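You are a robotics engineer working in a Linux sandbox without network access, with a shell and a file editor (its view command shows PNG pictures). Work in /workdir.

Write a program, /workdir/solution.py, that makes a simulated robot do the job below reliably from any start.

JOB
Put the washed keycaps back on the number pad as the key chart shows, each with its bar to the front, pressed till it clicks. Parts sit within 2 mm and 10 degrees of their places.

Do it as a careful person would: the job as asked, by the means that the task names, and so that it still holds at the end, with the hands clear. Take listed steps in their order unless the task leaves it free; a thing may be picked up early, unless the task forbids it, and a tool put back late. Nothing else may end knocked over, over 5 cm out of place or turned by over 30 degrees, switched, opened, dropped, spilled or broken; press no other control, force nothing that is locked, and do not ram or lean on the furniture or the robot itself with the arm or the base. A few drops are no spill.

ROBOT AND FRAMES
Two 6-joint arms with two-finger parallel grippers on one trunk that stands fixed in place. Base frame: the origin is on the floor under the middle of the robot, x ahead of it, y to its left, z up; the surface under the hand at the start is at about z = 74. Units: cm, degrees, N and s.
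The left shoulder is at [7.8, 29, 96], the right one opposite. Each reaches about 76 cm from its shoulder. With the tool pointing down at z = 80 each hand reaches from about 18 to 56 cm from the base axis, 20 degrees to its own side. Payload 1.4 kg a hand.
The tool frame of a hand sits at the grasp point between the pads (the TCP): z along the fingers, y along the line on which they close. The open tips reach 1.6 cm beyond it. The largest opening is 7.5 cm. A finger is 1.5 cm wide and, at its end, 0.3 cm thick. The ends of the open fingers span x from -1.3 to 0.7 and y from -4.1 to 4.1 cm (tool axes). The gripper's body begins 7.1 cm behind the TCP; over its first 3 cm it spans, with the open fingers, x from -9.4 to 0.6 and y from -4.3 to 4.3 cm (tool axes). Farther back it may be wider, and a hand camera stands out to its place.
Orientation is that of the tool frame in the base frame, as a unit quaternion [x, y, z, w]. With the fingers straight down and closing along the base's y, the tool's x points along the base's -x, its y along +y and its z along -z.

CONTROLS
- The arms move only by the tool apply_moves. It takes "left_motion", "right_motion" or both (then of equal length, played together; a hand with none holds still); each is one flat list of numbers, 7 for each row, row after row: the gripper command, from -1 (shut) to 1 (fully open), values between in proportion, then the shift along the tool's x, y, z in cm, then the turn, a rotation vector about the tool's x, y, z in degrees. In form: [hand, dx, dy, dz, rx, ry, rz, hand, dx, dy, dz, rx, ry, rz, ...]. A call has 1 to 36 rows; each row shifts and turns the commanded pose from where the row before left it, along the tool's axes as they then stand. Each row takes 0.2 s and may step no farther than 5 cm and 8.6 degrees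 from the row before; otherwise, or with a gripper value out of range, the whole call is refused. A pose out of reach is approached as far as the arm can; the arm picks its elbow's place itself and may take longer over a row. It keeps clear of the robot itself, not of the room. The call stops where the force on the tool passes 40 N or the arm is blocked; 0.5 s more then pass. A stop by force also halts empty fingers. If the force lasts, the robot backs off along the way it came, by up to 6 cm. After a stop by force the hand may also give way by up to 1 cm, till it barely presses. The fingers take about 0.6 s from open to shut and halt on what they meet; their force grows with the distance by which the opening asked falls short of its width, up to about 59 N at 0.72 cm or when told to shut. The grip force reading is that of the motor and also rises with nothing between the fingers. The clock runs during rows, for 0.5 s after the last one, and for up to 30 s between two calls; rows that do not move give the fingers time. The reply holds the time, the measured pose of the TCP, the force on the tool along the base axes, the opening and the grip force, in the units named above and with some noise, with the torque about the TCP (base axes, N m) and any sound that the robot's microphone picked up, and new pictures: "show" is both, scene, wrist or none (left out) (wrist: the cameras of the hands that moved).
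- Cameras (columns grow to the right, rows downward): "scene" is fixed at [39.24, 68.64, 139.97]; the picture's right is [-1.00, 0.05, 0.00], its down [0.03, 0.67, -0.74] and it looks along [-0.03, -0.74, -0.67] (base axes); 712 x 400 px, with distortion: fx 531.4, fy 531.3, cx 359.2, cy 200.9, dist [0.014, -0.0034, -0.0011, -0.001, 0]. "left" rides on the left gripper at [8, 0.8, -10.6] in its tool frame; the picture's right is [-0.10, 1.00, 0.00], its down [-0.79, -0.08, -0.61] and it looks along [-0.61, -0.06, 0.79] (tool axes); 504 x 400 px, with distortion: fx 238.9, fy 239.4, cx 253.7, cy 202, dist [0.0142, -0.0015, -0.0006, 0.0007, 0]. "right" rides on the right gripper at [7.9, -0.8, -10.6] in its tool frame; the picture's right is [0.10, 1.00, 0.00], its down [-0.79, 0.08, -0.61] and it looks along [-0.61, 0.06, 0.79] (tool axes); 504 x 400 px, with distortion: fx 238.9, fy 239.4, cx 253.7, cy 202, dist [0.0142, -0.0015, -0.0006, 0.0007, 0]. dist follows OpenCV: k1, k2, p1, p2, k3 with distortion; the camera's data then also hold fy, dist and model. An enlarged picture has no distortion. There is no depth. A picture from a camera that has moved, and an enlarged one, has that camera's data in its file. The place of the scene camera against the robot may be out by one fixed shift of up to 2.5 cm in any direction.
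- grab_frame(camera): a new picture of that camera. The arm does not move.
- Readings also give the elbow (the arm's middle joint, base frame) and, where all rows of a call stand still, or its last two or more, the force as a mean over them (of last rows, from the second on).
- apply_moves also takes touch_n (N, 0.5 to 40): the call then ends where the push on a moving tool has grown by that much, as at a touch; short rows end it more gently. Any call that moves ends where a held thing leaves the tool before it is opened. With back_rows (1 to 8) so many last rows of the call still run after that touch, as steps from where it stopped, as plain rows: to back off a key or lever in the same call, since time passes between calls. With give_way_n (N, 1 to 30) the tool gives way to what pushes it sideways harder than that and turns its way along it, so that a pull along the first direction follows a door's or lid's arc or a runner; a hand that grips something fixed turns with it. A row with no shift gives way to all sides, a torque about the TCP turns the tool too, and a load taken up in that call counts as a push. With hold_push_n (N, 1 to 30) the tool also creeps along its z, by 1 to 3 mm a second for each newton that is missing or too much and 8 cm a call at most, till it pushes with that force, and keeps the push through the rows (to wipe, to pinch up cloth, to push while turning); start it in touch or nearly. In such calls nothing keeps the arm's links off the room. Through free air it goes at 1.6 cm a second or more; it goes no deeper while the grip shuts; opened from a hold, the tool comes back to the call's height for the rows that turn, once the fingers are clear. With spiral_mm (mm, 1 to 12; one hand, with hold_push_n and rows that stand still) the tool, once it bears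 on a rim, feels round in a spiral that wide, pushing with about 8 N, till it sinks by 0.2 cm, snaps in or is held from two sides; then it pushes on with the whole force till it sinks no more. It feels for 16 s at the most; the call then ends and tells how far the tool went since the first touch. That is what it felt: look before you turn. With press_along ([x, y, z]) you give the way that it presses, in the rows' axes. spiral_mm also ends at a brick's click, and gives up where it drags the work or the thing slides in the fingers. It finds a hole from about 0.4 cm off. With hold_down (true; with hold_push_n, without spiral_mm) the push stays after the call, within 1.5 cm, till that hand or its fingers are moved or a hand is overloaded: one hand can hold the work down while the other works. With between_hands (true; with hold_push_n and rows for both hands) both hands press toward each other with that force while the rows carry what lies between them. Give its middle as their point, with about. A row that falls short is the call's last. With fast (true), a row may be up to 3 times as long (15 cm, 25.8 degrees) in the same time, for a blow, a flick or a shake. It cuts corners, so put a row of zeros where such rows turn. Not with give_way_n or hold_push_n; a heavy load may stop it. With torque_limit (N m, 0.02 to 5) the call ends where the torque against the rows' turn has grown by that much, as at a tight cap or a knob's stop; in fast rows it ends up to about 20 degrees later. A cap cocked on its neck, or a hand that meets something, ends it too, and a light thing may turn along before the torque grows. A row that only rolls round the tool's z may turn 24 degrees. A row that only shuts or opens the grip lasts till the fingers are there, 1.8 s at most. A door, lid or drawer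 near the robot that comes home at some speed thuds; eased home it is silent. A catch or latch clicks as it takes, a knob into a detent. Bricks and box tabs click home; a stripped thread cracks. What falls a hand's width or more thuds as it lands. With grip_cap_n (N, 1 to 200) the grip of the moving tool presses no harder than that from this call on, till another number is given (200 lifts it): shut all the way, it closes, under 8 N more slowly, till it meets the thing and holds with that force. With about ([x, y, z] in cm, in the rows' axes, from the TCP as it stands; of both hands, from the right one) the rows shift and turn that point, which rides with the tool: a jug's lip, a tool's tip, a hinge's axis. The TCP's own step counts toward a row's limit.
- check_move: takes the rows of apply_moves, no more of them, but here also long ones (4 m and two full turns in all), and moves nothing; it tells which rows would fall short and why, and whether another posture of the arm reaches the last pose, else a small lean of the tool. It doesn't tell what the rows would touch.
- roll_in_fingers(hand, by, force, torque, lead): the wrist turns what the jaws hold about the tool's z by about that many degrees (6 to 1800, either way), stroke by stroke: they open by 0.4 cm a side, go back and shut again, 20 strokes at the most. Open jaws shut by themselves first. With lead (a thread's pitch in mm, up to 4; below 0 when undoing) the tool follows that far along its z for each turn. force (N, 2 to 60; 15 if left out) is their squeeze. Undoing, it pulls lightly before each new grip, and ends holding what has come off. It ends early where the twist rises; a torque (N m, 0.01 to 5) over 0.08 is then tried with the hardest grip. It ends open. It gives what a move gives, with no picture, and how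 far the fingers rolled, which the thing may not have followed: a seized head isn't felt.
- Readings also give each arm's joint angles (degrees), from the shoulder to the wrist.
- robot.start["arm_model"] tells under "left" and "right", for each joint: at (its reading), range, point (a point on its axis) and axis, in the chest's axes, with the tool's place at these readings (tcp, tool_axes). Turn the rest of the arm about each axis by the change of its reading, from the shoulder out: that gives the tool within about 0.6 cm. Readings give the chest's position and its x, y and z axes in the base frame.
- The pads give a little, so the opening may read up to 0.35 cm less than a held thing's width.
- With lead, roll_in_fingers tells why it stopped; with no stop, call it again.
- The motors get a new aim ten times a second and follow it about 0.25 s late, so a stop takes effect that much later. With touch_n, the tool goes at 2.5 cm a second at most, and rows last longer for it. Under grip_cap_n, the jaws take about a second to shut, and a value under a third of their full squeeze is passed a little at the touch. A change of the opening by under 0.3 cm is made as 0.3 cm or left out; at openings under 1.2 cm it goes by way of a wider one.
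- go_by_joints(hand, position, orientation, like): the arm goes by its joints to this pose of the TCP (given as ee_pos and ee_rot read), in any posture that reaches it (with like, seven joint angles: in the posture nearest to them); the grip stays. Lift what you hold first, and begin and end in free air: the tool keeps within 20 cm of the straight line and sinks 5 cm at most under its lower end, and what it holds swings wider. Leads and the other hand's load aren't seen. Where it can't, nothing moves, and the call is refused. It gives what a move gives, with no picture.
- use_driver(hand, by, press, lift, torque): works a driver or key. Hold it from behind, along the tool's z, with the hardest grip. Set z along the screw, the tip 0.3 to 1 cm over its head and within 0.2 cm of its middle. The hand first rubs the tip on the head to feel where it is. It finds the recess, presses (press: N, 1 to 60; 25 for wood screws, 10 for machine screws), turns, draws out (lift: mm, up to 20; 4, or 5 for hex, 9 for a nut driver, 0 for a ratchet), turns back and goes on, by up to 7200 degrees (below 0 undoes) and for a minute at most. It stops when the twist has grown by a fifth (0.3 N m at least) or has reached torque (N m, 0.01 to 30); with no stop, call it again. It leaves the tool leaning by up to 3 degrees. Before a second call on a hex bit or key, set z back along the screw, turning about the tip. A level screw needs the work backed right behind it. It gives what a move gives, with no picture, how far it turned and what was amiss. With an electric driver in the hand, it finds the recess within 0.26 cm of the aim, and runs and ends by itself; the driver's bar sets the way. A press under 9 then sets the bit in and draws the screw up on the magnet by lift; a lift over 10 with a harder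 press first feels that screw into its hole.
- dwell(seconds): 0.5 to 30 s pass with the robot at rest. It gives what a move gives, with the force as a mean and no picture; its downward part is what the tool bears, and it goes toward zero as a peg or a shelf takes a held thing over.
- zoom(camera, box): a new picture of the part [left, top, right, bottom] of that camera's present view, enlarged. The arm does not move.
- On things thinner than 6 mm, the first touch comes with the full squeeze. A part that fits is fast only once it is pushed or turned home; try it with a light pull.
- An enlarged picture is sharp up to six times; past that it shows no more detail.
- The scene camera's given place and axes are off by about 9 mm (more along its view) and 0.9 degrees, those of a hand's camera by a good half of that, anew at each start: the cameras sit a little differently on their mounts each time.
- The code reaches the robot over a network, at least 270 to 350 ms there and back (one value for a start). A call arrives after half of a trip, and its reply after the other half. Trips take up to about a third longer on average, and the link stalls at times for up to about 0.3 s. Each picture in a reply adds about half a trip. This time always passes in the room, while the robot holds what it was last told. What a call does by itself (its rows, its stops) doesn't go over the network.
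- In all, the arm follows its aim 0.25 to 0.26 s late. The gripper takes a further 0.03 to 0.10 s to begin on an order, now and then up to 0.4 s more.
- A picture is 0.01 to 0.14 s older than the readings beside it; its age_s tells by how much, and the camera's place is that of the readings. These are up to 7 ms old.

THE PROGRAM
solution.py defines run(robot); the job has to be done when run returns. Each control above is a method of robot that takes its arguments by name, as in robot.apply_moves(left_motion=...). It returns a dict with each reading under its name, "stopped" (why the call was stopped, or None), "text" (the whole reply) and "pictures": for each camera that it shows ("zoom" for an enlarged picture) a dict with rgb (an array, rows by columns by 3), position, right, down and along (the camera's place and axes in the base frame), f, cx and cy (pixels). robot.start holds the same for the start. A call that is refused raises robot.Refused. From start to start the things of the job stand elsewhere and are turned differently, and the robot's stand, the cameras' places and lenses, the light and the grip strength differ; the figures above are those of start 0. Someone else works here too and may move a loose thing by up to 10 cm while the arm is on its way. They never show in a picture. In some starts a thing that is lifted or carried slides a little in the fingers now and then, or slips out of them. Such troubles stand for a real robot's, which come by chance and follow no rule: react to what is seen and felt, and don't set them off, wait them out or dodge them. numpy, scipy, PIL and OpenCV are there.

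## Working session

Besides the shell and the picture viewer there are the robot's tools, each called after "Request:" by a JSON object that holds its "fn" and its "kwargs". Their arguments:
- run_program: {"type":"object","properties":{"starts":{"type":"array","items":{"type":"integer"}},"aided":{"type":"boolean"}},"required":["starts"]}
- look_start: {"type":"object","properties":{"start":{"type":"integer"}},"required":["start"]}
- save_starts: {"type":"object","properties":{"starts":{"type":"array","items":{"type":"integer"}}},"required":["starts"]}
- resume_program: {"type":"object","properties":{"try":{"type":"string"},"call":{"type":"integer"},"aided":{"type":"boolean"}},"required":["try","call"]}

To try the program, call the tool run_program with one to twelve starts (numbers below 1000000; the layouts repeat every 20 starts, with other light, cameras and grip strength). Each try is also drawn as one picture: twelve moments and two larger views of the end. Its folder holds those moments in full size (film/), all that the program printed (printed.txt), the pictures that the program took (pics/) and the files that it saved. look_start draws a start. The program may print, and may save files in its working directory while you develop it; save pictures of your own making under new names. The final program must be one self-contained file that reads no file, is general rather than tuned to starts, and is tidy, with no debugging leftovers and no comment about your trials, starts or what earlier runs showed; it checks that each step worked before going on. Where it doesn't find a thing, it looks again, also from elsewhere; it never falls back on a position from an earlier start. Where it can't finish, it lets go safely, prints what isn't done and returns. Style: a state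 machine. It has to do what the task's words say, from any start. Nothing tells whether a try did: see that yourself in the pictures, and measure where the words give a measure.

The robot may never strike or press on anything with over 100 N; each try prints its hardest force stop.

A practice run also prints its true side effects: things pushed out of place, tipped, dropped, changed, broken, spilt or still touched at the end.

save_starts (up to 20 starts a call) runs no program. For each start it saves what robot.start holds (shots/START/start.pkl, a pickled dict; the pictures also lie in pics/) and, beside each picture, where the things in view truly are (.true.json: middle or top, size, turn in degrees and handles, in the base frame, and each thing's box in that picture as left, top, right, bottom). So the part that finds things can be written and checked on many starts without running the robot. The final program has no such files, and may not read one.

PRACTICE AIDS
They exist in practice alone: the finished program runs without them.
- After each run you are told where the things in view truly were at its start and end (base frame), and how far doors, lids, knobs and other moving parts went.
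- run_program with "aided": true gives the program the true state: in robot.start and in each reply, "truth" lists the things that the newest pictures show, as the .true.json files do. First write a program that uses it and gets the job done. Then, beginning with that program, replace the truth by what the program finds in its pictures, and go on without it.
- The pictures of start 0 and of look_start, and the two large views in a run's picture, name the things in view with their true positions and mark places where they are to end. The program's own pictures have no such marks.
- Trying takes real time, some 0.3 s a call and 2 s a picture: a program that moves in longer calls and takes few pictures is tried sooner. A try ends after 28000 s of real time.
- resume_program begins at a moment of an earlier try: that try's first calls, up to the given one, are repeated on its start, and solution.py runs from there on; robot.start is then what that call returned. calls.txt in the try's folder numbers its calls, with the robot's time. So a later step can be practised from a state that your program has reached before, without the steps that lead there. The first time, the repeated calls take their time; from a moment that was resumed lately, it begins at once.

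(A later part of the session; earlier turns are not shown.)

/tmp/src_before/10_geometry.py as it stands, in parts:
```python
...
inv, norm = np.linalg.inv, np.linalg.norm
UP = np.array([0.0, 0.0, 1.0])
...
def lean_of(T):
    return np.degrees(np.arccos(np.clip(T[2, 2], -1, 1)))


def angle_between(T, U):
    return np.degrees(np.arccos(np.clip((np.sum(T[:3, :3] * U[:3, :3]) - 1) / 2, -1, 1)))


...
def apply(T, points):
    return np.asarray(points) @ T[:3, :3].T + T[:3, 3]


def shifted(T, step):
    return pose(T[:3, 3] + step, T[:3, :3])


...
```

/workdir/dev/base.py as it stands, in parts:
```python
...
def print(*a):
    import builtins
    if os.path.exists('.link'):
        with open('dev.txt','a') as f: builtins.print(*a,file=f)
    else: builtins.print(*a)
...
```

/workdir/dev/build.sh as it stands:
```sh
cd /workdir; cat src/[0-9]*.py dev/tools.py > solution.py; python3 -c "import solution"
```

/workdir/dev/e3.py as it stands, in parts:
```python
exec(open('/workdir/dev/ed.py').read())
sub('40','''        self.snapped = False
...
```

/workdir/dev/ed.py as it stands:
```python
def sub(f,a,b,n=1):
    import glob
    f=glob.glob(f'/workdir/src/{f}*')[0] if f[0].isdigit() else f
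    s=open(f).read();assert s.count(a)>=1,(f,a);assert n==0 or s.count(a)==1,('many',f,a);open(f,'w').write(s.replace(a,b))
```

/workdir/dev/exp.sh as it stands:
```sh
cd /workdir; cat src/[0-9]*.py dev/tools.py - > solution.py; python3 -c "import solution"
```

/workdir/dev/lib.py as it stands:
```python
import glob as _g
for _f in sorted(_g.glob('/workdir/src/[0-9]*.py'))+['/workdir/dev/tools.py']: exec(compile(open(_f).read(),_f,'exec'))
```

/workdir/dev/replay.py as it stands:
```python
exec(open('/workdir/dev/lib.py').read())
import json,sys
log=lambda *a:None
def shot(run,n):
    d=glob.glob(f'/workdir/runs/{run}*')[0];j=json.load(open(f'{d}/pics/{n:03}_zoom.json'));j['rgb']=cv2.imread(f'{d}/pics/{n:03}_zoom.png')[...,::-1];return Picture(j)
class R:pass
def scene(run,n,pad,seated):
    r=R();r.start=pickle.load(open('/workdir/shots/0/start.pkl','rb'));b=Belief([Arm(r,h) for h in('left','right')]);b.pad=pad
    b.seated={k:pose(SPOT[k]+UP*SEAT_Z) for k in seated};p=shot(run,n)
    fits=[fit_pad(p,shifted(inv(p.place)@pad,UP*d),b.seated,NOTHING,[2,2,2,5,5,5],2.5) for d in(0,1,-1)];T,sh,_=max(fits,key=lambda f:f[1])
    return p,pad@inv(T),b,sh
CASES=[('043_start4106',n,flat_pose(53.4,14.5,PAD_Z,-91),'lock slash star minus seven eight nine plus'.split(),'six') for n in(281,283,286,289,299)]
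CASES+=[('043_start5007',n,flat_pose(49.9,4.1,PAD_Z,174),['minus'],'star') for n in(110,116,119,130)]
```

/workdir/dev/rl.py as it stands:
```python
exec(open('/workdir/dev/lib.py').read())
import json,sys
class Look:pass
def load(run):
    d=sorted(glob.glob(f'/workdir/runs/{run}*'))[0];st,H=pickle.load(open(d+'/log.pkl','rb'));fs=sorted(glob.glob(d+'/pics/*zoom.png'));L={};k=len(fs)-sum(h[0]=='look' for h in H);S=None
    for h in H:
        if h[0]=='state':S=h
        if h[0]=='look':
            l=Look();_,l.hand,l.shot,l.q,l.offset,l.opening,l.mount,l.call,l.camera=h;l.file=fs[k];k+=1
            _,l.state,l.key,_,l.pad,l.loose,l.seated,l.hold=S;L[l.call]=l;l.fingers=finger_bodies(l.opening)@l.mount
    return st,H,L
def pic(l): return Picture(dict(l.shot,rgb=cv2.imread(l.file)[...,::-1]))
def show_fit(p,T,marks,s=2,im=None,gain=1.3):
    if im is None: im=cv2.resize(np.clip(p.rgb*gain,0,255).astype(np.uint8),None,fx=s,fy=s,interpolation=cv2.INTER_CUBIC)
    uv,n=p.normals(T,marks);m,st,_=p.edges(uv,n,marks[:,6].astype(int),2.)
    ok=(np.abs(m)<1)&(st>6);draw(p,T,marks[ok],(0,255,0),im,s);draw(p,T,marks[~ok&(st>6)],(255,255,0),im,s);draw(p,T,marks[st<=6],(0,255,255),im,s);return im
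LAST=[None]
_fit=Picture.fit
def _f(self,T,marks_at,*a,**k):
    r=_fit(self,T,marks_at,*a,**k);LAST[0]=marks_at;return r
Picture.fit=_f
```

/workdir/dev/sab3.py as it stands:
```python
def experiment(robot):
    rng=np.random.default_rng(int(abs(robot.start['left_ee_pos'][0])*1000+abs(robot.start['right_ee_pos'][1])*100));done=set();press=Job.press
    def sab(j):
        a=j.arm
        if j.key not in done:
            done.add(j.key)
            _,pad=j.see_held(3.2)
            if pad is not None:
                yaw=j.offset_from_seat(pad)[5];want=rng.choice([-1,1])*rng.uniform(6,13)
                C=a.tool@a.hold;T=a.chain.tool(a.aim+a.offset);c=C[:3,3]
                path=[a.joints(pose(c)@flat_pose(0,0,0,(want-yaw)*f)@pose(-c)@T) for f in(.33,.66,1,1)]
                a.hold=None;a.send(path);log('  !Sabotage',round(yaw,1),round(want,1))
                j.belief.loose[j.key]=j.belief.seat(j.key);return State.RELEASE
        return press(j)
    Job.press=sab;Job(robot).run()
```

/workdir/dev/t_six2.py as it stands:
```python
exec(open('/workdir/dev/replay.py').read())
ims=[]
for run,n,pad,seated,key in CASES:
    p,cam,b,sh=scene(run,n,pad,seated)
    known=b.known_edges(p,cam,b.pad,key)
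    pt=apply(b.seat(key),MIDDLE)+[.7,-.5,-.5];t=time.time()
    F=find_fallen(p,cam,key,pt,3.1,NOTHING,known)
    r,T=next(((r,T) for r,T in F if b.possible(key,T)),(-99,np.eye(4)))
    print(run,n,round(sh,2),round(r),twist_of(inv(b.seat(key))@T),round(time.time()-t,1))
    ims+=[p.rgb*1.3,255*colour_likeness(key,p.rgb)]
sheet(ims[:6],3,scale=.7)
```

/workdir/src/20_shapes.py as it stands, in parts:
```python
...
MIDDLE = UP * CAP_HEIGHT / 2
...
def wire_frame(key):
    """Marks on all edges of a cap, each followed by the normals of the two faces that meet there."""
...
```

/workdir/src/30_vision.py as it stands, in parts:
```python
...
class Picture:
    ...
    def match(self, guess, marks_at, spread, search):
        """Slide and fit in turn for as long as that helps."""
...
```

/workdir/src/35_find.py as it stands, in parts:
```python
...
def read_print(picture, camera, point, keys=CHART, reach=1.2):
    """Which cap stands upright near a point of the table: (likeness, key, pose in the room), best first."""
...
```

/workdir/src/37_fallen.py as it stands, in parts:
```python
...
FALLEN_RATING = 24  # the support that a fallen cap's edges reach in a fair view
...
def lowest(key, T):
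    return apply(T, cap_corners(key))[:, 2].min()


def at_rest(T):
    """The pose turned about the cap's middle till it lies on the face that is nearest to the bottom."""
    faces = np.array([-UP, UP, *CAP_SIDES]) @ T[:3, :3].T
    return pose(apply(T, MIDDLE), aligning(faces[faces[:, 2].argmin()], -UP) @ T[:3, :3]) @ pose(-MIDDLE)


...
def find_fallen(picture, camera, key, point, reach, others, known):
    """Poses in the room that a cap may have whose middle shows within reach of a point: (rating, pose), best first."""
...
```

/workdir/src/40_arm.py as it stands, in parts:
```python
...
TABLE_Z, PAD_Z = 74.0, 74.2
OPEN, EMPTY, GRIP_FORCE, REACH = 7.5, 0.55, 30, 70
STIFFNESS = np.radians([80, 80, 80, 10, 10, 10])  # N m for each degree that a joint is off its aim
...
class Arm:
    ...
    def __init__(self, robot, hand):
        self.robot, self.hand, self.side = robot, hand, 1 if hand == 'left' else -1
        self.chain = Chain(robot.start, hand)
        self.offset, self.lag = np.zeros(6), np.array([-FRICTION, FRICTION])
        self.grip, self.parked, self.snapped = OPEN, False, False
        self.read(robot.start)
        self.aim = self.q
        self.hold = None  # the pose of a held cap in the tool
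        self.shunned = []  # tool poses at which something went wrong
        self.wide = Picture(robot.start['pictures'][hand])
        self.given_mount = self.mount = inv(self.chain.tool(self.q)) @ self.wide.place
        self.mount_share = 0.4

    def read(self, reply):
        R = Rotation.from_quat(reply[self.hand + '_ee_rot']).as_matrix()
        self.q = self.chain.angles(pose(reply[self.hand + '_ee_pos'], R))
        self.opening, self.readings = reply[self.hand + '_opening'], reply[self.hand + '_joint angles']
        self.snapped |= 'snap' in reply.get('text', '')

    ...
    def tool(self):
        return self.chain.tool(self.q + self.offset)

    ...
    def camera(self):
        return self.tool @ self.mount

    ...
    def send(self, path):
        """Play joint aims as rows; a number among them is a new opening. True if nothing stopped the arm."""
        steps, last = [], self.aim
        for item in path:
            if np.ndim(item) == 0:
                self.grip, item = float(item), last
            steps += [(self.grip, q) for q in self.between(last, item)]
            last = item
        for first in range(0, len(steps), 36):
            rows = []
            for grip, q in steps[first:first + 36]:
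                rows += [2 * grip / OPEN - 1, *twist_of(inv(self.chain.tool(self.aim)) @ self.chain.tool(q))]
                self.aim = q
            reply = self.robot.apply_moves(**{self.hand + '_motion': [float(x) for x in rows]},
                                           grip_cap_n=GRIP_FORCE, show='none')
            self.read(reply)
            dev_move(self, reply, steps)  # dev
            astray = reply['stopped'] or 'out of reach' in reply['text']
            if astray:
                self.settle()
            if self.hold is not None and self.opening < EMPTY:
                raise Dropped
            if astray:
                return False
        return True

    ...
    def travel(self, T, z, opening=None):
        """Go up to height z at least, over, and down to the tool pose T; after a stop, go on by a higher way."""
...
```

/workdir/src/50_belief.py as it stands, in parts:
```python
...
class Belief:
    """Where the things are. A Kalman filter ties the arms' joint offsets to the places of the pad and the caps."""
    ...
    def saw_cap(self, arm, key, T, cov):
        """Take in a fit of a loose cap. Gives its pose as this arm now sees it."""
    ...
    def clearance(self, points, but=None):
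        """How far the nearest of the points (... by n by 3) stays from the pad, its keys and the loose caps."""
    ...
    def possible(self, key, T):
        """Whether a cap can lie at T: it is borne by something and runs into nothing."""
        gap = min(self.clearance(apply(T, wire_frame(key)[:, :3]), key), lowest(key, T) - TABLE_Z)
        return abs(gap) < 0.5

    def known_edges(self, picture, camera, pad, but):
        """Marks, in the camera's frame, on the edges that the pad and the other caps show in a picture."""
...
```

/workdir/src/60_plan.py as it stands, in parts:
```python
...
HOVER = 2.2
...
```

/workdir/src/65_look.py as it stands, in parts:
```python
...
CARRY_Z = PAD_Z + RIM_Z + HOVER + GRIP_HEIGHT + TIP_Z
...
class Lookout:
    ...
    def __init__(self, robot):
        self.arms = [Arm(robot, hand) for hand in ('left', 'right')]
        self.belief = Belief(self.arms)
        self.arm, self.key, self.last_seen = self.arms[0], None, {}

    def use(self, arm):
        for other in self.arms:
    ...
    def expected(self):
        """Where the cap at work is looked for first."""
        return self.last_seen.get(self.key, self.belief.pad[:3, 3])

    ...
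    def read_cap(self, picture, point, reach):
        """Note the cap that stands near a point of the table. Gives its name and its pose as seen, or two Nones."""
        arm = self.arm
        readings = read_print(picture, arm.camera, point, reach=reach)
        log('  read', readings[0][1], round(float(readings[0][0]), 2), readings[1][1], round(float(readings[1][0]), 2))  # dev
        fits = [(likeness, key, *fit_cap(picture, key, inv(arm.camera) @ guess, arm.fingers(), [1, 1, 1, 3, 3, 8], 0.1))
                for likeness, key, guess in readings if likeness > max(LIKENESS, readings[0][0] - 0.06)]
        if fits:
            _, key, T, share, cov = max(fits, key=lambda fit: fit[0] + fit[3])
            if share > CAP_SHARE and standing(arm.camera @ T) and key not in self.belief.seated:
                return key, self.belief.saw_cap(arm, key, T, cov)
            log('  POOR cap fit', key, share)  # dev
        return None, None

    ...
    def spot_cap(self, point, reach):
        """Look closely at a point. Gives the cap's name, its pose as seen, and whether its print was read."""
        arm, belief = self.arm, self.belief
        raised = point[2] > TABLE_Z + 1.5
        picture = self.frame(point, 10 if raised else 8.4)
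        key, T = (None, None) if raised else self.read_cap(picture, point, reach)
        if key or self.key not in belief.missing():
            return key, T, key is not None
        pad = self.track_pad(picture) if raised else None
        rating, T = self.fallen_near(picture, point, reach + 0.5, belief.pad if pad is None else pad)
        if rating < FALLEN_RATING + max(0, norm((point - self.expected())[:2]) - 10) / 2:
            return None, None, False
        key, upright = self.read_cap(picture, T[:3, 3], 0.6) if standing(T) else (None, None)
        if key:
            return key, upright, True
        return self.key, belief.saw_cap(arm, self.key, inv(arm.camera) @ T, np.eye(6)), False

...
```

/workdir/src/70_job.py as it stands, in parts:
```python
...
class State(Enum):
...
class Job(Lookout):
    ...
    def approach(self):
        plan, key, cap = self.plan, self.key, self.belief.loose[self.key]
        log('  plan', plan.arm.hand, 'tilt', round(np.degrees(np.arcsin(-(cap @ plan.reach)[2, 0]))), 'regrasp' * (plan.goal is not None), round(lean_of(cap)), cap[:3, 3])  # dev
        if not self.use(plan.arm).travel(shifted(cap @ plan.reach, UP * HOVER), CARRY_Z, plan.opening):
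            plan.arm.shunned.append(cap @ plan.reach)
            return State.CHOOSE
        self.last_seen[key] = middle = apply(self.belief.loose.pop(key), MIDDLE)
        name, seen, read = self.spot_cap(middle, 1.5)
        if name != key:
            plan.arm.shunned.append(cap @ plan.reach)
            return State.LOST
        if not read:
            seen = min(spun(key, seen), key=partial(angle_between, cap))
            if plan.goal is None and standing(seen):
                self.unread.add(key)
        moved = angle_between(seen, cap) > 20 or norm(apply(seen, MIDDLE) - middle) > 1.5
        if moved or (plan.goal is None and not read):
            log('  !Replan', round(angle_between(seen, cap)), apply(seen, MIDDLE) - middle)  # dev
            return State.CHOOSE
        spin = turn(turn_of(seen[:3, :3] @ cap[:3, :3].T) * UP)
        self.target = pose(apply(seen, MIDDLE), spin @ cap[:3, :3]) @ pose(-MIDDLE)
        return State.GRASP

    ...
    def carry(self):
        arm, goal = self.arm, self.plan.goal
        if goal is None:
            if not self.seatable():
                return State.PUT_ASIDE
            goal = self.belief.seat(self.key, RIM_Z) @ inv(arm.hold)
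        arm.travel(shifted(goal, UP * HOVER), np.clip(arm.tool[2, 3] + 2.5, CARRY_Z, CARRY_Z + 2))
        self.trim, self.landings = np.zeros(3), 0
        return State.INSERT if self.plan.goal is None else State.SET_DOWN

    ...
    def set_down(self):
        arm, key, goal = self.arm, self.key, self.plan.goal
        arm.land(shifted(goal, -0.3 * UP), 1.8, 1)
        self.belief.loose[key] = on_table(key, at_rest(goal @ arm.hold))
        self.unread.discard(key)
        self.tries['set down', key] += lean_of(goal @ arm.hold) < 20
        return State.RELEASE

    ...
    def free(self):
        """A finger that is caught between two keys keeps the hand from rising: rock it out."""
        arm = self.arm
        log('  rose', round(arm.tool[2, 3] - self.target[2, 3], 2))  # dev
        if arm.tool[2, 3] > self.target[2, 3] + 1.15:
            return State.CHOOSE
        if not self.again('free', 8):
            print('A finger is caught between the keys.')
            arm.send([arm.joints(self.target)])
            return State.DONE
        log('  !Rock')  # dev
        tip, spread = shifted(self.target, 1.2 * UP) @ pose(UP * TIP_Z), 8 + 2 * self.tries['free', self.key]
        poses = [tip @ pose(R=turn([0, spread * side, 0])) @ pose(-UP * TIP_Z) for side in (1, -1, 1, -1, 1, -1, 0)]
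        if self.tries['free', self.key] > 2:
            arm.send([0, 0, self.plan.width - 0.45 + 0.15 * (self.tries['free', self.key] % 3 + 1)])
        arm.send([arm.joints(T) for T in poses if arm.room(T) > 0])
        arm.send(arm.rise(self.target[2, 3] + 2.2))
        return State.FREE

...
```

```bash
cd /workdir; cat > dev/e4.py <<'E'
exec(open('/workdir/dev/ed.py').read())
sub('50','''        """Whether a cap can lie at T: it is borne by something and runs into nothing."""
        gap = min(self.clearance(apply(T, wire_frame(key)[:, :3]), key), lowest(key, T) - TABLE_Z)
        return abs(gap) < 0.5''','''        """Whether a cap can lie at T: it runs into nothing, and rests on something or flat on the table."""
        gap, height = self.clearance(apply(T, wire_frame(key)[:, :3]), key), lowest(key, T) - TABLE_Z
        return abs(min(gap, height)) < 0.5 and (gap < 0.7 or angle_between(T, at_rest(T)) < 8)''')
sub('65','''        log('  read', readings''','''        if 0.8 < readings[0][0] < 0.9:  # a print that the window cuts off can pass for another one
            readings = read_print(picture, arm.camera, readings[0][2][:3, 3], reach=1.5)
        log('  read', readings''')
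E
python3 dev/e4.py; cat > dev/t_ph3.py <<'E'
exec(open('/workdir/dev/rl.py').read())
log=lambda *a:None
from multiprocessing import Pool
def bel(l):
    b=Belief.__new__(Belief);b.pad=l.pad;b.loose={k:v for k,v in l.loose.items() if k!=l.key};b.seated=l.seated;return b
def one(a):
    run,c=a;l=LL[run][c];p=pic(l);b=bel(l)
    ray=l.camera[:3,:3]@np.r_[(p.size/2-p.centre)/p.f,1];pt=l.camera[:3,3]+ray*(TABLE_Z+.7-l.camera[2,3])/ray[2]
    w=p.size[0]/p.f*norm(pt-l.camera[:3,3])
    if w>13:return None
    F=find_fallen(p,l.camera,l.key,pt,1.8,l.fingers,b.known_edges(p,l.camera,b.pad,l.key))
    r,T=next(((r,T) for r,T in F if b.possible(l.key,T)),(-99,np.eye(4)))
    return f"{c}:{F[0][0]:.0f}->{r:.0f}@{T[0,3]:.0f},{T[1,3]:.0f}/{lean_of(T):.0f}"
LL={r:load(r)[2] for r in('045_start1313','045_start2911')}
jobs=[(r,c) for r,k in(('045_start1313','seven'),('045_start2911','dot')) for c,l in LL[r].items() if l.key==k and l.state in('SEARCH','APPROACH')]
with Pool(os.cpu_count()) as P:print(*[x for x in P.map(one,jobs) if x],sep='  ')
E
nproc; OMP_NUM_THREADS=1 timeout 550 python3 dev/t_ph3.py
```

```text
2
210:56->56@37,-13/2  232:24->-6@64,5/0  233:29->0@62,11/0  235:20->-7@62,13/0  238:23->-8@60,18/0  240:26->-7@63,5/0  241:24->-7@61,9/180  243:24->-9@62,12/0  246:26->2@60,18/1  248:20->-3@61,7/179  250:23->-12@62,11/0  253:24->-7@60,16/179  255:19->-6@63,5/0  257:17->2@62,3/102  260:26->2@60,15/180  262:25->-10@61,17/0  265:25->5@60,19/101  267:19->-8@62,12/0  269:17->1@61,11/102  272:20->3@60,18/0  274:26->-5@61,15/0  275:24->-5@63,9/0  505:16->-3@62,10/102  508:25->-4@60,18/179  510:25->-7@61,9/179  511:24->-6@63,8/0  512:27->-7@62,12/0  516:25->-5@63,4/179  517:21->-8@61,18/0  521:23->-10@61,17/1  530:25->-10@61,16/0  532:22->5@62,19/101  520:21->-34@63,28/180  523:26->0@67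,42/179  529:7->7@52,17/1  532:27->8@67,43/179  543:26->-3@70,31/179  544:19->-7@72,25/0  546:17->6@70,25/179  549:28->5@69,40/179  551:27->1@70,28/179  553:25->25@70,29/173  556:27->3@68,42/180  558:21->4@69,44/1  561:24->-4@69,44/0  563:18->-3@69,34/177  569:23->6@71,44/0  571:16->-2@70,43/100  574:26->-7@71,45/101  576:24->-4@70,43/0  578:24->4@69,44/0  610:24->-2@69,41/179  613:18->-3@70,44/0  615:16->-9@71,39/0  616:16->-9@70,40/0  621:2->-5@52,17/102  622:5->2@52,17/1  625:24->-10@69,43/1  635:15->-10@69,43/0  637:21->-11@70,40/0  642:25->2@72,16/180  646:28->-5@69,44/102  648:25->6@71,44/1  651:18->-6@70,44/0  653:18->-11@70,42/0  654:21->-4@71,45/102  659:24->3@71,24/0  660:18->13@76,19/178  662:25->25@53,17/2  663:4->-2@54,18/101  666:24->1@70,45/102  676:14->-8@69,43/0  678:25->-11@70,38/0  684:3->-1@54,14/0  687:28->0@70,44/102  689:22->4@71,44/0  692:20->-6@68,43/179  694:16->2@68,42/179
```

```bash
cd /workdir; cat > dev/e5.py <<'E'
exec(open('/workdir/dev/ed.py').read())
sub('50','''        return abs(min(gap, height)) < 0.5 and (gap < 0.7 or angle_between(T, at_rest(T)) < 8)''',
'''        borne = abs(min(gap, height)) < 0.5 and (gap < 0.7 or angle_between(T, at_rest(T)) < 8)
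        return borne and self.clearance(apply(T, [MIDDLE]), key) > -0.3''')
sub('65','''        self.arm, self.key, self.last_seen = self.arms[0], None, {}
''','''        self.arm, self.key, self.last_seen = self.arms[0], None, {}
        self.blanks = []  # places at which the cap that is being looked for has turned out not to be
''')
sub('65','''                return key, self.belief.saw_cap(arm, key, T, cov)''','''                self.last_seen[key] = (arm.camera @ T)[:3, 3]
                return key, self.belief.saw_cap(arm, key, T, cov)''')
sub('65','''        if rating < FALLEN_RATING + max(0, norm((point - self.expected())[:2]) - 10) / 2:''',
'''        doubt = max(0, norm((point - self.expected())[:2]) - 10) / 2
        if rating < FALLEN_RATING + doubt + 5 * sum(norm(point - place) < 4 for place in self.empty):''')
sub('65','self.blanks = []','self.empty = []')
sub('70','''        self.last_seen[key] = middle = apply(self.belief.loose.pop(key), MIDDLE)''','''        middle = apply(self.belief.loose.pop(key), MIDDLE)''')
sub('70','''            plan.arm.shunned.append(cap @ plan.reach)
            return State.LOST
''','''            plan.arm.shunned.append(cap @ plan.reach)
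            self.empty.append(middle)
            return State.LOST
        self.last_seen[key], self.empty = middle, []
''')
sub('70','''        self.unread.discard(key)
''','''        self.last_seen[key] = self.belief.loose[key][:3, 3]
        self.unread.discard(key)
''')
E
python3 dev/e5.py; bash dev/exp.sh < dev/sab3.py; OMP_NUM_THREADS=1 python3 dev/t_six2.py;  OMP_NUM_THREADS=1 timeout 400 python3 dev/t_fallen.py 2>&1 | cut -c1-170 | head -24
```

```text
043_start4106 281 0.95 52 [ 0.12 -0.71  0.4   6.47 26.48  2.63] 1.8
043_start4106 283 0.94 51 [ 0.12 -0.73  0.43  6.47 26.71  2.71] 1.9
043_start4106 286 0.93 50 [ 0.16 -0.76  0.47  6.36 26.32  2.64] 1.6
043_start4106 289 0.93 53 [ 0.16 -0.77  0.48  6.37 26.27  2.57] 1.9
043_start4106 299 0.94 46 [ 0.11 -0.77  0.42  6.49 26.31  2.21] 1.6
043_start5007 110 0.93 51 [-0.1   0.01 -0.07 -0.05  1.26 10.01] 1.6
043_start5007 116 0.88 51 [-0.09  0.01 -0.05  0.02  0.81 10.09] 1.6
043_start5007 119 0.85 35 [-0.09  0.02 -0.04  0.08  1.09 10.43] 1.7
043_start5007 130 0.86 34 [0.02 0.03 0.06 0.6  0.72 6.24] 1.6
300 plus 180 100 [-0.15 -0.3  -0.13] 180
301 nine 180 71 [-0.43 -0.28 -0.01] 179
302 six 103 33 [-0.2  -0.23 -0.33] 105
304 plus 180 102 [ 0.05 -0.31 -0.  ] 180
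305 nine 180 66 [-0.19 -0.28 -0.07] 179
306 six 103 55 [-0.01 -0.22 -0.08] 102
pad 0.79 308 eight 138 56 [-0.32 -0.26 -0.13] 138
309 plus 180 108 [-0.2  -0.09 -0.12] 179
310 nine 180 68 [-0.45 -0.08 -0.11] 179
311 six 103 64 [-0.29  0.05 -0.19] 101
pad 0.76 313 eight 138 53 [-0.27 -0.5  -0.05] 137
pad 0.77 314 star 0 46 [-0.28 -0.64 -0.18] 1
pad 0.78 316 eight 138 35 [-0.11 -0.38  0.  ] 138
pad 0.68 317 star 0 44 [-0.08 -0.47 -0.13] 1
319 minus 180 70 [ 0.   -0.05 -0.19] 178
321 minus 180 70 [ 0.02 -0.34 -0.16] 179
027_start20 328 0.99 eight 9 [-1.  -0.2  2.9] 0 | 13 [-0.8  1.3  3.1] 180 | 8 [ 2.2 -6.7  1.2] 104 | 15 [-0.9  1.6  2.6] 180 7
027_start20 328 0.99 star 9 [-0.  -6.7  1.3] 102 | 0 [0.4 2.8 3.3] 66 | 8 [ 0.6 -6.7  1.1] 102 | 10 [1.  4.4 1.8] 0 7
027_start20 328 0.99 enter 9 [-0.1 -6.8  1.3] 102 | - | 26 [ 2.7 -3.4  3.1] 164 | - 13
027_start20 328 0.99 zero 39 [-1.9 -3.9  2.4] 4 | -6 [0.1 2.4 2. ] 0 | 11 [ 2.3 -6.9  0.9] 0 | -7 [0.1 1.9 2.5] 0 14
028 213 0.92 eight 1 [-2.6 -1.5  2.8] 102 | 6 [-0.9  4.   2.3] 102 | 55 [ 1.8 -0.1  2.3] 138 | 53 [ 1.8 -0.1  2.3] 138 7
028 213 0.92 star 8 [-3.1 -5.   3.2] 102 | - | 7 [ 4.3 -4.3  2.9] 102 | 6 [4.2 7.1 1.5] 103 6
028 213 0.92 enter 8 [-3.  -5.6  3.9] 102 | - | 12 [ 2.7 -1.7  3.8] 101 | 2 [2.7 7.6 0.9] 103 13
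028 213 0.92 zero 11 [-1.9 -2.2  2.2] 2 | 5 [-1.7  0.4  3.1] 1 | 25 [1.8 0.1 2.6] 133 | 53 [1.6 0.6 3.5] 131 13
```

Request:
{"fn": "run_program", "kwargs": {"starts": [1313,2911,4106,1618], "aided": true}}

```text
start 1313: the program ran to its end; ended at 1587 s after 848 calls; force stops 1, the hardest at 40 N; side effects: none; picture: runs/046_start1313/film.png
truly, at the start (base frame, cm): number pad middle [48.5, 0.0, 74.7], turned -90.0 degrees; lock keycap middle [36.1, -4.9, 74.5], turned -94.0 degrees; slash keycap middle [35.7, -20.4, 74.5], turned -66.0 degrees; star keycap middle [56.6, 7.1, 74.5], turned -86.0 degrees; minus keycap middle [51.7, 26.7, 74.5], turned -82.0 degrees; seven keycap middle [36.5, -13.3, 74.5], turned 29.0 degrees; eight keycap middle [51.0, 22.1, 74.5], turned -76.0 degrees; nine keycap middle [43.4, -15.9, 74.5], turned -174.0 degrees; plus keycap middle [37.7, -0.5, 74.5], turned -128.0 degrees; four keycap middle [48.2, 17.5, 74.5], turned -104.0 degrees; five keycap middle [54.4, -18.2, 74.5], turned -133.0 degrees; six keycap middle [45.3, -8.9, 74.5], turned -61.0 degrees; one keycap middle [48.0, -14.6, 74.5], turned -48.0 degrees; two keycap middle [48.9, -19.3, 74.5], turned -110.0 degrees; three keycap middle [56.4, 23.4, 74.5], turned -78.0 degrees; enter keycap middle [39.1, 12.6, 74.5], turned -158.0 degrees
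truly, at the end (base frame, cm): number pad middle [48.4, -0.7, 74.7], turned -94.0 degrees; lock keycap middle [52.4, 1.9, 76.3], turned -93.0 degrees; slash keycap middle [52.3, 0.0, 76.3], turned -94.0 degrees; star keycap middle [52.1, -1.9, 76.3], turned -95.0 degrees; minus keycap middle [52.0, -3.8, 76.3], turned -93.0 degrees; seven keycap middle [50.5, 2.0, 76.3], turned -94.0 degrees; eight keycap middle [50.4, 0.1, 76.3], turned -92.0 degrees; nine keycap middle [50.2, -1.8, 76.3], turned -94.0 degrees; plus keycap middle [49.2, -3.6, 76.3], turned -94.0 degrees; four keycap middle [48.6, 2.1, 76.3], turned -94.0 degrees; five keycap middle [48.5, 0.2, 76.3], turned -93.0 degrees; six keycap middle [48.3, -1.7, 76.3], turned -94.0 degrees; one keycap middle [13.5, -39.3, 74.8], turned 179.0 degrees; two keycap middle [46.6, 0.4, 76.3], turned -94.0 degrees; three keycap middle [46.4, -1.5, 76.3], turned -94.0 degrees; enter keycap middle [45.4, -3.4, 76.3], turned -91.0 degrees
Not done, not on the pad: one.

start 2911: the program ran to its end; ended at 1010 s after 497 calls; force stops 0; side effects: none; picture: runs/046_start2911/film.png
truly, at the start (base frame, cm): number pad middle [53.5, 15.0, 74.7], turned -90.0 degrees; lock keycap middle [55.2, 4.0, 74.5], turned -58.0 degrees; slash keycap middle [50.2, -5.5, 74.5], turned -56.0 degrees; star keycap middle [52.6, 26.6, 74.5], turned -98.0 degrees; minus keycap middle [57.0, 31.8, 74.5], turned -79.0 degrees; seven keycap middle [49.6, 2.7, 74.5], turned 6.0 degrees; eight keycap middle [65.3, 22.1, 74.5], turned -113.0 degrees; nine keycap middle [40.5, 2.2, 74.5], turned 60.0 degrees; plus keycap middle [43.4, 15.9, 74.5], turned -91.0 degrees; four keycap middle [63.3, 27.5,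 74.5], turned -96.0 degrees; five keycap middle [59.1, -6.1, 74.5], turned -109.0 degrees; six keycap middle [45.6, 4.3, 74.5], turned -83.0 degrees; one keycap middle [56.5, -0.9, 74.5], turned -167.0 degrees; two keycap middle [63.5, -0.4, 74.5], turned -134.0 degrees; three keycap middle [63.6, 40.0, 74.5], turned 31.0 degrees; enter keycap middle [54.3, 36.1, 74.5], turned -71.0 degrees
truly, at the end (base frame, cm): number pad middle [53.5, 15.1, 74.7], turned -87.0 degrees; lock keycap middle [57.2, 18.2, 76.3], turned -87.0 degrees; slash keycap middle [57.3, 16.3, 76.3], turned -87.0 degrees; star keycap middle [57.4, 14.4, 76.3], turned -87.0 degrees; minus keycap middle [57.5, 12.5, 76.3], turned -87.0 degrees; seven keycap middle [55.3, 18.1, 76.3], turned -87.0 degrees; eight keycap middle [55.4, 16.2, 76.3], turned -89.0 degrees; nine keycap middle [55.5, 14.3, 76.3], turned -87.0 degrees; plus keycap middle [54.6, 12.3, 76.3], turned -86.0 degrees; four keycap middle [53.4, 18.0, 76.3], turned -87.0 degrees; five keycap middle [53.5, 16.1, 76.3], turned -86.0 degrees; six keycap middle [53.6, 14.2, 76.3], turned -87.0 degrees; one keycap middle [51.5, 17.9, 76.3], turned -87.0 degrees; two keycap middle [51.6, 16.0, 76.3], turned -86.0 degrees; three keycap middle [51.7, 14.1, 76.3], turned -86.0 degrees; enter keycap middle [50.8, 12.1, 76.3], turned -87.0 degrees
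All caps have clicked home and were seen in their places.

start 4106: the program ran to its end; ended at 1134 s after 558 calls; force stops 0; side effects: none; picture: runs/046_start4106/film.png
truly, at the start (base frame, cm): number pad middle [53.5, 15.0, 74.7], turned -90.0 degrees; lock keycap middle [52.9, 5.7, 74.5], turned 59.0 degrees; slash keycap middle [47.2, -12.2, 74.5], turned -45.0 degrees; star keycap middle [62.5, 21.1, 74.5], turned -139.0 degrees; minus keycap middle [36.6, 30.5, 74.5], turned -99.0 degrees; seven keycap middle [45.4, 1.2, 74.5], turned -174.0 degrees; eight keycap middle [54.4, 37.8, 74.5], turned -27.0 degrees; nine keycap middle [36.9, 5.1, 74.5], turned -92.0 degrees; plus keycap middle [37.0, 19.7, 74.5], turned -86.0 degrees; four keycap middle [64.3, 26.4, 74.5], turned -102.0 degrees; five keycap middle [48.8, -5.5, 74.5], turned -117.0 degrees; six keycap middle [49.6, -0.2, 74.5], turned -85.0 degrees; one keycap middle [61.4, 7.4, 74.5], turned 19.0 degrees; two keycap middle [61.4, 0.8, 74.5], turned -125.0 degrees; three keycap middle [70.3, 34.7, 74.5], turned -69.0 degrees; enter keycap middle [49.9, 26.2, 74.5], turned -108.0 degrees
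truly, at the end (base frame, cm): number pad middle [53.4, 14.9, 74.7], turned -91.0 degrees; lock keycap middle [57.3, 17.7, 76.3], turned -91.0 degrees; slash keycap middle [57.3, 15.7, 76.3], turned -91.0 degrees; star keycap middle [57.2, 13.8, 76.3], turned -92.0 degrees; minus keycap middle [57.2, 11.9, 76.3], turned -91.0 degrees; seven keycap middle [55.4, 17.7, 76.3], turned -91.0 degrees; eight keycap middle [55.4, 15.8, 76.3], turned -91.0 degrees; nine keycap middle [55.3, 13.9, 76.3], turned -92.0 degrees; plus keycap middle [54.3, 12.0, 76.3], turned -90.0 degrees; four keycap middle [53.5, 17.7, 76.3], turned -91.0 degrees; five keycap middle [53.5, 15.8, 76.3], turned -92.0 degrees; six keycap middle [53.4, 13.9, 76.3], turned -91.0 degrees; one keycap middle [51.6, 17.8, 76.3], turned -91.0 degrees; two keycap middle [51.6, 15.9, 76.3], turned -90.0 degrees; three keycap middle [51.5, 14.0, 76.3], turned -91.0 degrees; enter keycap middle [50.5, 12.1, 76.3], turned -90.0 degrees
All caps have clicked home and were seen in their places.

start 1618: the program ran to its end; ended at 2749 s after 1245 calls; force stops 1, the hardest at 40 N; side effects: kp one on the floor; picture: runs/046_start1618/film.png
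truly, at the start (base frame, cm): number pad middle [53.9, 7.1, 74.7], turned 174.0 degrees; lock keycap middle [43.4, -7.1, 74.5], turned -115.0 degrees; slash keycap middle [42.8, -15.2, 74.5], turned -56.0 degrees; star keycap middle [58.4, 16.9, 74.5], turned -135.0 degrees; minus keycap middle [51.4, 27.7, 74.5], turned -129.0 degrees; seven keycap middle [53.4, -5.7, 74.5], turned 112.0 degrees; eight keycap middle [57.8, 23.0, 74.5], turned -97.0 degrees; nine keycap middle [37.3, -7.3, 74.5], turned -110.0 degrees; plus keycap middle [37.7, 5.3, 74.5], turned -112.0 degrees; four keycap middle [64.1, 9.0, 74.5], turned -15.0 degrees; five keycap middle [48.1, -14.6, 74.5], turned -113.0 degrees; six keycap middle [54.8, -12.5, 74.5], turned -97.0 degrees; one keycap middle [62.0, -9.8, 74.5], turned -102.0 degrees; two keycap middle [45.0, -20.5, 74.5], turned 0.0 degrees; three keycap middle [58.0, 32.5, 74.5], turned -80.0 degrees; enter keycap middle [43.6, 18.4, 74.5], turned -89.0 degrees
truly, at the end (base frame, cm): number pad middle [54.0, 7.2, 74.7], turned 175.0 degrees; lock keycap middle [56.6, 3.2, 76.3], turned 178.0 degrees; slash keycap middle [54.7, 3.4, 76.3], turned 175.0 degrees; star keycap middle [52.8, 3.5, 76.3], turned 175.0 degrees; minus keycap middle [50.9, 3.7, 76.3], turned 176.0 degrees; seven keycap middle [56.7, 5.1, 76.3], turned 175.0 degrees; eight keycap middle [54.8, 5.3, 76.3], turned 176.0 degrees; nine keycap middle [52.9, 5.4, 76.3], turned 177.0 degrees; plus keycap middle [51.1, 6.5, 76.3], turned 175.0 degrees; four keycap middle [56.9, 7.0, 76.3], turned 175.0 degrees; five keycap middle [55.0, 7.2, 76.3], turned 176.0 degrees; six keycap middle [53.1, 7.3, 76.3], turned 175.0 degrees; two keycap middle [55.1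, 9.1, 76.3], turned 175.0 degrees; three keycap middle [53.2, 9.2, 76.3], turned 175.0 degrees; enter keycap middle [51.4, 10.3, 76.3], turned 175.0 degrees; zero keycap middle [56.2, 10.9, 76.3], turned 175.0 degrees
The cap "lock" slipped out of the fingers.
The cap "eight" slipped out of the fingers.
The cap "two" slipped out of the fingers.
The cap "one" slipped out of the fingers.
The cap "one" slipped out of the fingers.
The cap "one" slipped out of the fingers.
The cap "dot" slipped out of the fingers.
Not done, not on the pad: one.
```

```bash
cd /workdir; awk '/^[0-9]+ [A-Z_]+ /{on=($3=="one")} on' runs/046_start1313/dev.txt | grep -v -E 'pad miss|landed|capmiss' | cut -c1-130 | head -48; echo ------;  awk '/^[0-9]+ [A-Z_]+ /{on=($3=="one")} on' runs/046_start1618/dev.txt | grep -v -E 'pad miss|landed|capmiss|fallen -?[0-9] |fallen -?1[0-9] |fallen -9|read|sweep|  pad ' | cut -c1-150 | head -130
```

```text
356 APPROACH one 625
  plan right tilt 15  0 [ 48.31 -15.2   74.  ]
  read one 0.96 dot 0.82
    cap one [ 48.37 -15.13  73.97] -49 miss [ 0.12 -1.35 -0.31]
358 GRASP one 628
  follow 1.0
    cap one [ 48.37 -15.08  73.95] -49 miss [ 0.09 -0.78  0.01]
  at grasp [-0.   -0.1   0.16]
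  shut 1.38
361 CARRY one 632
  grip 0.72 [0.   0.19] 35
362 INSERT one 635
  held [-0.01  0.04 -0.14  0.51  0.91  0.22] 1.0 1.38
  pad 1.0
  grip 0.85 [-0.01  0.16] 31
364 INSERT one 639
  held [ 0.05  0.05 -0.19  0.66 -3.32 -1.03] 1.0 1.33
  pad 0.99
  grip 0.86 [0.01 0.15] 40
  INSERT [ 0.03  0.05  1.64  0.4  -4.04 -1.1 ]
365 PRESS one 640
  held [ 0.05  0.05 -0.19  0.7  -3.19 -0.88] 1.0 1.33
  pad 1.0
  !Sabotage -0.9 12.2
367 RELEASE one 643
368 FREE one 646
  rose 1.2
368 CHOOSE one 646
368 PUSH one 646
  pad 0.95
  print one [-0.09  0.22  0.01  0.08  0.    1.3 ] 0.29
372 LOST one 655
372 SEARCH one 655
  pad 1.0
  read dot 0.7 nine 0.69
  fallen -4 (array([63.03,  8.65, 74.27]), 0)
  read dot 0.67 minus 0.65
  fallen -6 (array([61.58, 15.  , 74.34]), 0)
  fallen 4 (array([49.02, -0.26, 76.89]), 1)
  fallen 1 (array([41.85, -0.81, 75.8 ]), 0)
  fallen 0 
  fallen 0 (array([46.49,  4.23, 75.71]), 101)
  fallen 8 (array([39.66,  4.59, 74.28]), 180)
  fallen 0 (array([51.33,  3.97, 74.65]), 102)
  fallen 4 (array([45.85, -1.92, 77.8 ]), 101)
  fallen 3 (array([43.99, -5.84, 76.18]), 102)
  fallen -7 (array([51.07, -2.66, 76.47]), 1)
378 SEARCH one 680
------
570 APPROACH one 1090
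  plan right tilt 40 regrasp 0 [62.4  -7.78 74.  ]
    cap one [62.47 -7.74 74.03] -101 miss [-0.49 -0.15  1.04]
574 GRASP one 1096
  follow 1.0
    cap one [62.5  -7.72 74.02] -101 miss [-0.06 -0.11  0.47]
  at grasp [ 0.02 -0.16  0.09]
  shut 1.51
577 CARRY one 1100
578 SET_DOWN one 1104
579 RELEASE one 1107
580 CHOOSE one 1108
  seating cost 28.6
580 APPROACH one 1108
  plan left tilt 20  0 [36. -7. 74.]
    cap one [35.58 -7.07 74.04] -137 miss [-0.27 -0.99  0.21]
584 GRASP one 1114
  follow 1.0
    cap one [35.65 -7.09 74.04] -137 miss [-0.08 -1.04  0.53]
  at grasp [ 0.1   0.09 -0.03]
  shut 1.48
587 CARRY one 1118
  grip 0.72 [-0.24  0.  ] 38
   TEXT 588 ['stopped in row 14 (left hand): the held thing left the tool; the commanded pose is now the measured one']
  !Dropped [50.19  3.66 79.05]
589 LOST one 1123
589 SEARCH one 1123
  fallen 72 (array([54.24, -3.  , 74.47]), 179)
593 SEARCH one 1128
593 CHOOSE one 1128
  seating cost 125.0
  regrasp cost 465.4
593 APPROACH one 1128
  plan right tilt -25 regrasp 179 [54.24 -3.   75.06]
  fallen 69 (array([54.39, -2.58, 74.23]), 179)
597 GRASP one 1136
  at grasp [0.02 0.07 0.15]
  shut 1.69
599 CARRY one 1140
600 SET_DOWN one 1145
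601 RELEASE one 1148
602 CHOOSE one 1149
  seating cost 125.0
  regrasp cost 135.2
602 APPROACH one 1149
  plan right tilt -20 regrasp 102 [35.8  -7.   74.92]
  fallen 59 (array([35.96, -7.45, 74.92]), 104)
604 GRASP one 1153
  at grasp [-0.03  0.09 -0.11]
  shut 1.69
606 CARRY one 1157
607 SET_DOWN one 1162
608 RELEASE one 1166
609 CHOOSE one 1167
  seating cost 28.6
609 APPROACH one 1167
  plan left tilt 20  0 [35.92  7.08 74.  ]
    cap one [36.06  5.85 73.95] 130 miss [ 0.2   1.3  -0.35]
613 GRASP one 1175
  follow 1.0
    cap one [36.12  5.91 73.99] 130 miss [-0.01  1.75  0.11]
  at grasp [-0.26 -0.02 -0.21]
  follow 1.0
    cap one [36.11  6.   73.97] 130 miss [0.05 1.57 0.11]
  at grasp [-0.21  0.05 -0.04]
  shut 1.48
618 CARRY one 1181
  grip 0.72 [-0.24  0.  ] 39
   TEXT 619 ['stopped in row 11 (left hand): the held thing left the tool; the commanded pose is now the measured one']
  !Dropped [49.99  6.49 79.71]
620 LOST one 1184
620 SEARCH one 1184
  fallen 26 (array([47.15,  6.85, 74.57]), 114)
  fallen 80 (array([46.66,  6.42, 74.51]), 179)
  fallen 77 (array([46.66,  6.46, 74.51]), 179)
625 SEARCH one 1208
625 CHOOSE one 1208
  seating cost 125.0
  regrasp cost 479.2
625 APPROACH one 1209
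  plan right tilt -25 regrasp 179 [46.66  6.46 75.07]
  fallen 68 (array([46.82,  7.08, 74.7 ]), 179)
629 GRASP one 1217
  at grasp [ 0.   -0.01  0.14]
  shut 1.69
631 CARRY one 1221
632 SET_DOWN one 1226
633 RELEASE one 1229
634 CHOOSE one 1230
  seating cost 125.0
  regrasp cost 124.0
634 APPROACH one 1231
  plan right tilt -20 regrasp 102 [35.8  -7.   74.92]
  fallen 59 (array([35.78, -7.29, 74.95]), 104)
636 GRASP one 1234
  at grasp [-0.19  0.07 -0.15]
  shut 1.69
638 CARRY one 1238
   TEXT 639 ['stopped in row 7 (right hand): the held thing left the tool; the commanded pose is now the measured one']
  !Dropped [35.27 -7.17 79.64]
640 LOST one 1240
640 SEARCH one 1240
643 SEARCH one 1252
  fallen -21 (array([52.24,  6.64, 76.56]), 102)
649 SEARCH one 1277
660 SEARCH one 1296
  fallen -33 (array([33.82, -8.08, 75.19]), 102)
664 SEARCH one 1310
670 SEARCH one 1334
675 SEARCH one 1354
681 SEARCH one 1379
691 SEARCH one 1396
701 SEARCH one 1404
709 SEARCH one 1412
  POOR cap fit slash 1.0
721 SEARCH one 1427
732 SEARCH one 1440
743 SEARCH one 1450
756 SEARCH one 1464
766 SEARCH one 1475
766 CHOOSE one 1475
  seating cost 10.6
981 LOST one 2022
981 SEARCH one 2022
986 SEARCH one 2038
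993 SEARCH one 2066
1003 SEARCH one 2081
1007 SEARCH one 2097
  fallen -36 (array([56.11,  4.88, 76.97]), 179)
1014 SEARCH one 2125
```

```bash
cd /workdir; for d in runs/046_start1313 runs/046_start1618 runs/041_start1212; do echo $d; grep -B7 -A3 -E 'TEXT.*force' $d/dev.txt | grep -v -E 'pad miss|capmiss' | cut -c1-220; done; cat runs/04[1-6]*/dev.txt | grep TEXT | sed -E 's/TEXT [0-9]+//; s/row [0-9]+//; s/(left|right) hand//' | cut -c1-130 | sort | uniq -c | sort -rn | head
```

```text
runs/046_start1313
  pad 0.91
  !Poke [0.27 0.15 0.1 ]
    landed [ 0.11 -0.06  0.01  0.24  0.05 -0.21] [-1  1  1 -1 -1 -1] [-0.14  0.04  0.03]
  pad 0.93
  !Poke [-0.1   0.06  0.11]
   TEXT 67 ['heard: snap', 'stopped in row 4 (right hand): the force on the tool passed its limit at 40 N (the readings are from after the stop); the commanded pose is now the measured one']
  PRESS 17 True
68 CHOOSE minus 98
  seating cost 38.6
runs/046_start1618
    landed [-0.05 -0.11 -0.48 -0.02 -0.12  0.21] [-1  1 -1 -1 -1 -1] [0.25 0.18 0.19]
  at grasp [0.25 0.19 0.19]
  shut 3.6
952 CARRY zero 1970
953 SET_DOWN zero 1973
    landed [-0.04 -0.68 -0.01  0.45 -0.71 -0.39] [-1  1 -1 -1 -1 -1] [ 0.19 -0.17  0.41]
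954 RELEASE zero 1975
   TEXT 955 ['stopped in row 2 (right hand): the force on the tool passed its limit at 40 N (the readings are from after the stop); the commanded pose is now the measured one']
957 CHOOSE zero 1977
  seating cost 125.0
  regrasp cost 142.4
runs/041_start1212
    cap star [50.7  26.16 73.99] 140 miss [ 0.14  0.99 -0.21]
67 GRASP star 85
    landed [ 0.21 -0.15 -0.05  0.09 -0.13 -0.09] [-1  1  1 -1 -1 -1] [0.05 0.11 0.13]
  follow 1.0
    cap star [50.69 26.05 74.01] 140 miss [-0.02  0.08  0.33]
  at grasp [0.06 0.14 0.08]
   TEXT 70 ['stopped in row 1 (left hand): the force on the tool passed its limit at 40 N (the readings are from after the stop); the commanded pose is now the measured one']
  shut 1.4
71 CARRY star 89
  grip 0.72 [-0.  0.] 21
    481     ['heard: snap']
     40     ['stopped in  (): the held thing left the tool; the commanded pose is now the measured one']
     33     ['heard: snap', 'stopped in  (): the arm was blocked; the commanded pose is now the measured one']
     29     ['stopped in  (): the arm was blocked (hand on something outside); the commanded pose is now the measured one']
     29     [" out of reach, approached as far as the arm can:  (row 1: the arm can't take that pose from this posture; short by 0.0 cm an
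      7     ['stopped in  (): the arm was blocked; the commanded pose is now the measured one']
      7     ['heard: snap', 'stopped in  (): the arm was blocked (hand on something outside); the commanded pose is now the measured one']
      3     [" out of reach, approached as far as the arm can:  (row 3: the arm would meet the robot's body; short by 0.9 cm and 1.0 degre
      2     ['stopped in  (): the force on the tool passed its limit at 40 N (the readings are from after the stop); the commanded pose is
      2     ['heard: thud']
```

```bash
cd /workdir; cat > dev/e6.py <<'E'
exec(open('/workdir/dev/ed.py').read())
sub('70','''        if arm.tool[2, 3] > self.target[2, 3] + 1.15:
''','''        if arm.tool[2, 3] > self.target[2, 3] + 1.15:
            if self.key not in self.belief.seated:
                arm.send([self.plan.width + 1.5] * 2)  # a loose cap may have come up between the fingers
''')
E
python3 dev/e6.py; cat > dev/t_drop.py <<'E'
exec(open('/workdir/dev/lib.py').read())
import re
for d in sorted(glob.glob('/workdir/runs/0[34]*/dev.txt')):
    t=open(d).read().split('\n')
    if any('Sabotage' in l and len(l.split())==2 for l in t):continue
    st=None
    for i,l in enumerate(t):
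        m=re.match(r'(\d+) ([A-Z_]+) (\w+)',l)
        if m:st=m.groups()
        if l.startswith('  plan'):pl=l
        if '!Dropped' in l:
            p=np.array(re.findall(r'-?\d+\.\d*',l),float);f=None
            for k in t[i+1:]:
                m=re.match(r'(\d+) ([A-Z_]+) (\w+)',k)
                if m and m[3]!=st[2]:break
                if m and m[2]=='PUSH':f='stem';break
                if k.startswith('  plan'):q=np.array(re.findall(r'-?\d+\.\d*',k[k.index('['):]),float);f=round(norm((q-p)[:2]),1);break
            print(d[14:27],st[1][:5],st[2],pl[7:pl.index('[')],round(p[2],1),f,end=' | ')
E
python3 dev/t_drop.py
```

```text
031_start0/de CARRY four left tilt -5  0  77.7 12.1 | 036_start1/de INSER star left tilt 0  0  78.7 1.5 | 038_start429/ CARRY three left tilt -5 regrasp 0  74.5 0.2 | 038_start517/ CARRY enter left tilt 10  0  79.8 2.4 | 041_start1005 CARRY nine left tilt 0  0  78.6 8.2 | 041_start1212 CARRY star left tilt 0  0  78.4 7.2 | 041_start1212 CARRY lock left tilt 5  0  78.8 18.1 | 041_start1212 CARRY one left tilt 5  0  78.1 2.9 | 041_start1212 CARRY star left tilt 0  0  75.8 0.8 | 042_start2000 CARRY four left tilt 15  0  77.5 12.1 | 042_start2000 CARRY four left tilt 5  0  78.2 3.4 | 042_start2101 INSER zero left tilt 5  0  76.5 0.7 | 042_start2303 INSER nine right tilt 10  0  76.2 stem | 042_start2507 CARRY eight left tilt 20  0  78.1 2.6 | 042_start2507 INSER seven left tilt 20  0  76.2 stem | 042_start2507 INSER six right tilt 30  0  76.2 stem | 042_start2709 INSER five right tilt 30  0  76.1 stem | 042_start3016 INSER nine right tilt 10  0  76.2 stem | 044_start2000 CARRY eight left tilt 30 regrasp 0  77.7 0.3 | 044_start2000 CARRY eight left tilt 35 regrasp 1  78.2 0.3 | 044_start2000 CARRY eight left tilt 35 regrasp 1  78.3 None |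 044_start2000 CARRY six left tilt 5  0  78.4 10.4 | 044_start4106 INSER eight left tilt 15  0  76.2 stem | 044_start5007 CARRY minus left tilt 10  0  79.3 10.7 | 044_start5007 INSER star left tilt 30  0  76.0 stem | 045_start2911 CARRY lock left tilt 30  0  77.6 11.4 | 045_start2911 INSER nine left tilt 0  0  76.9 1.6 | 045_start5007 CARRY seven left tilt 20  0  79.1 8.0 | 045_start5007 CARRY four left tilt 25  0  79.4 1.1 | 046_start1618 INSER lock left tilt 25  0  76.1 stem | 046_start1618 CARRY eight left tilt 20  0  77.7 2.0 | 046_start1618 CARRY two right tilt 0 regrasp 0  78.9 16.1 | 046_start1618 CARRY one left tilt 20  0  79.0 7.8 | 046_start1618 CARRY one left tilt 20  0  79.7 3.3 | 046_start1618 CARRY one right tilt -20 regrasp 102  79.6 None | 046_start1618 CARRY dot left tilt 5  0  79.3 18.7 | 
```

```bash
cd /workdir; cat > dev/e7.py <<'E'
exec(open('/workdir/dev/ed.py').read())
sub('40',"OPEN, EMPTY, GRIP_FORCE, REACH = 7.5, 0.55, 30, 70","OPEN, EMPTY, REACH = 7.5, 0.55, 70\nFIRM, GENTLE = 30, 10  # grip forces; a firm grip would fling a cap far, should it slip")
sub('40',"self.grip, self.parked, self.snapped = OPEN, False, False","self.grip, self.squeeze, self.parked, self.snapped = OPEN, FIRM, False, False")
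sub('40',"grip_cap_n=GRIP_FORCE","grip_cap_n=self.squeeze")
sub('70','''        arm.travel(shifted(goal, UP * HOVER), np.clip(arm.tool[2, 3] + 2.5, CARRY_Z, CARRY_Z + 2))
''','''        arm.squeeze = GENTLE
        try:
            arm.travel(shifted(goal, UP * HOVER), np.clip(arm.tool[2, 3] + 2.5, CARRY_Z, CARRY_Z + 2))
        finally:
            arm.squeeze = FIRM
''')
E
cp -r src /tmp/src_before_gentle; python3 dev/e7.py; bash dev/build.sh
```

```text
(no output)
```

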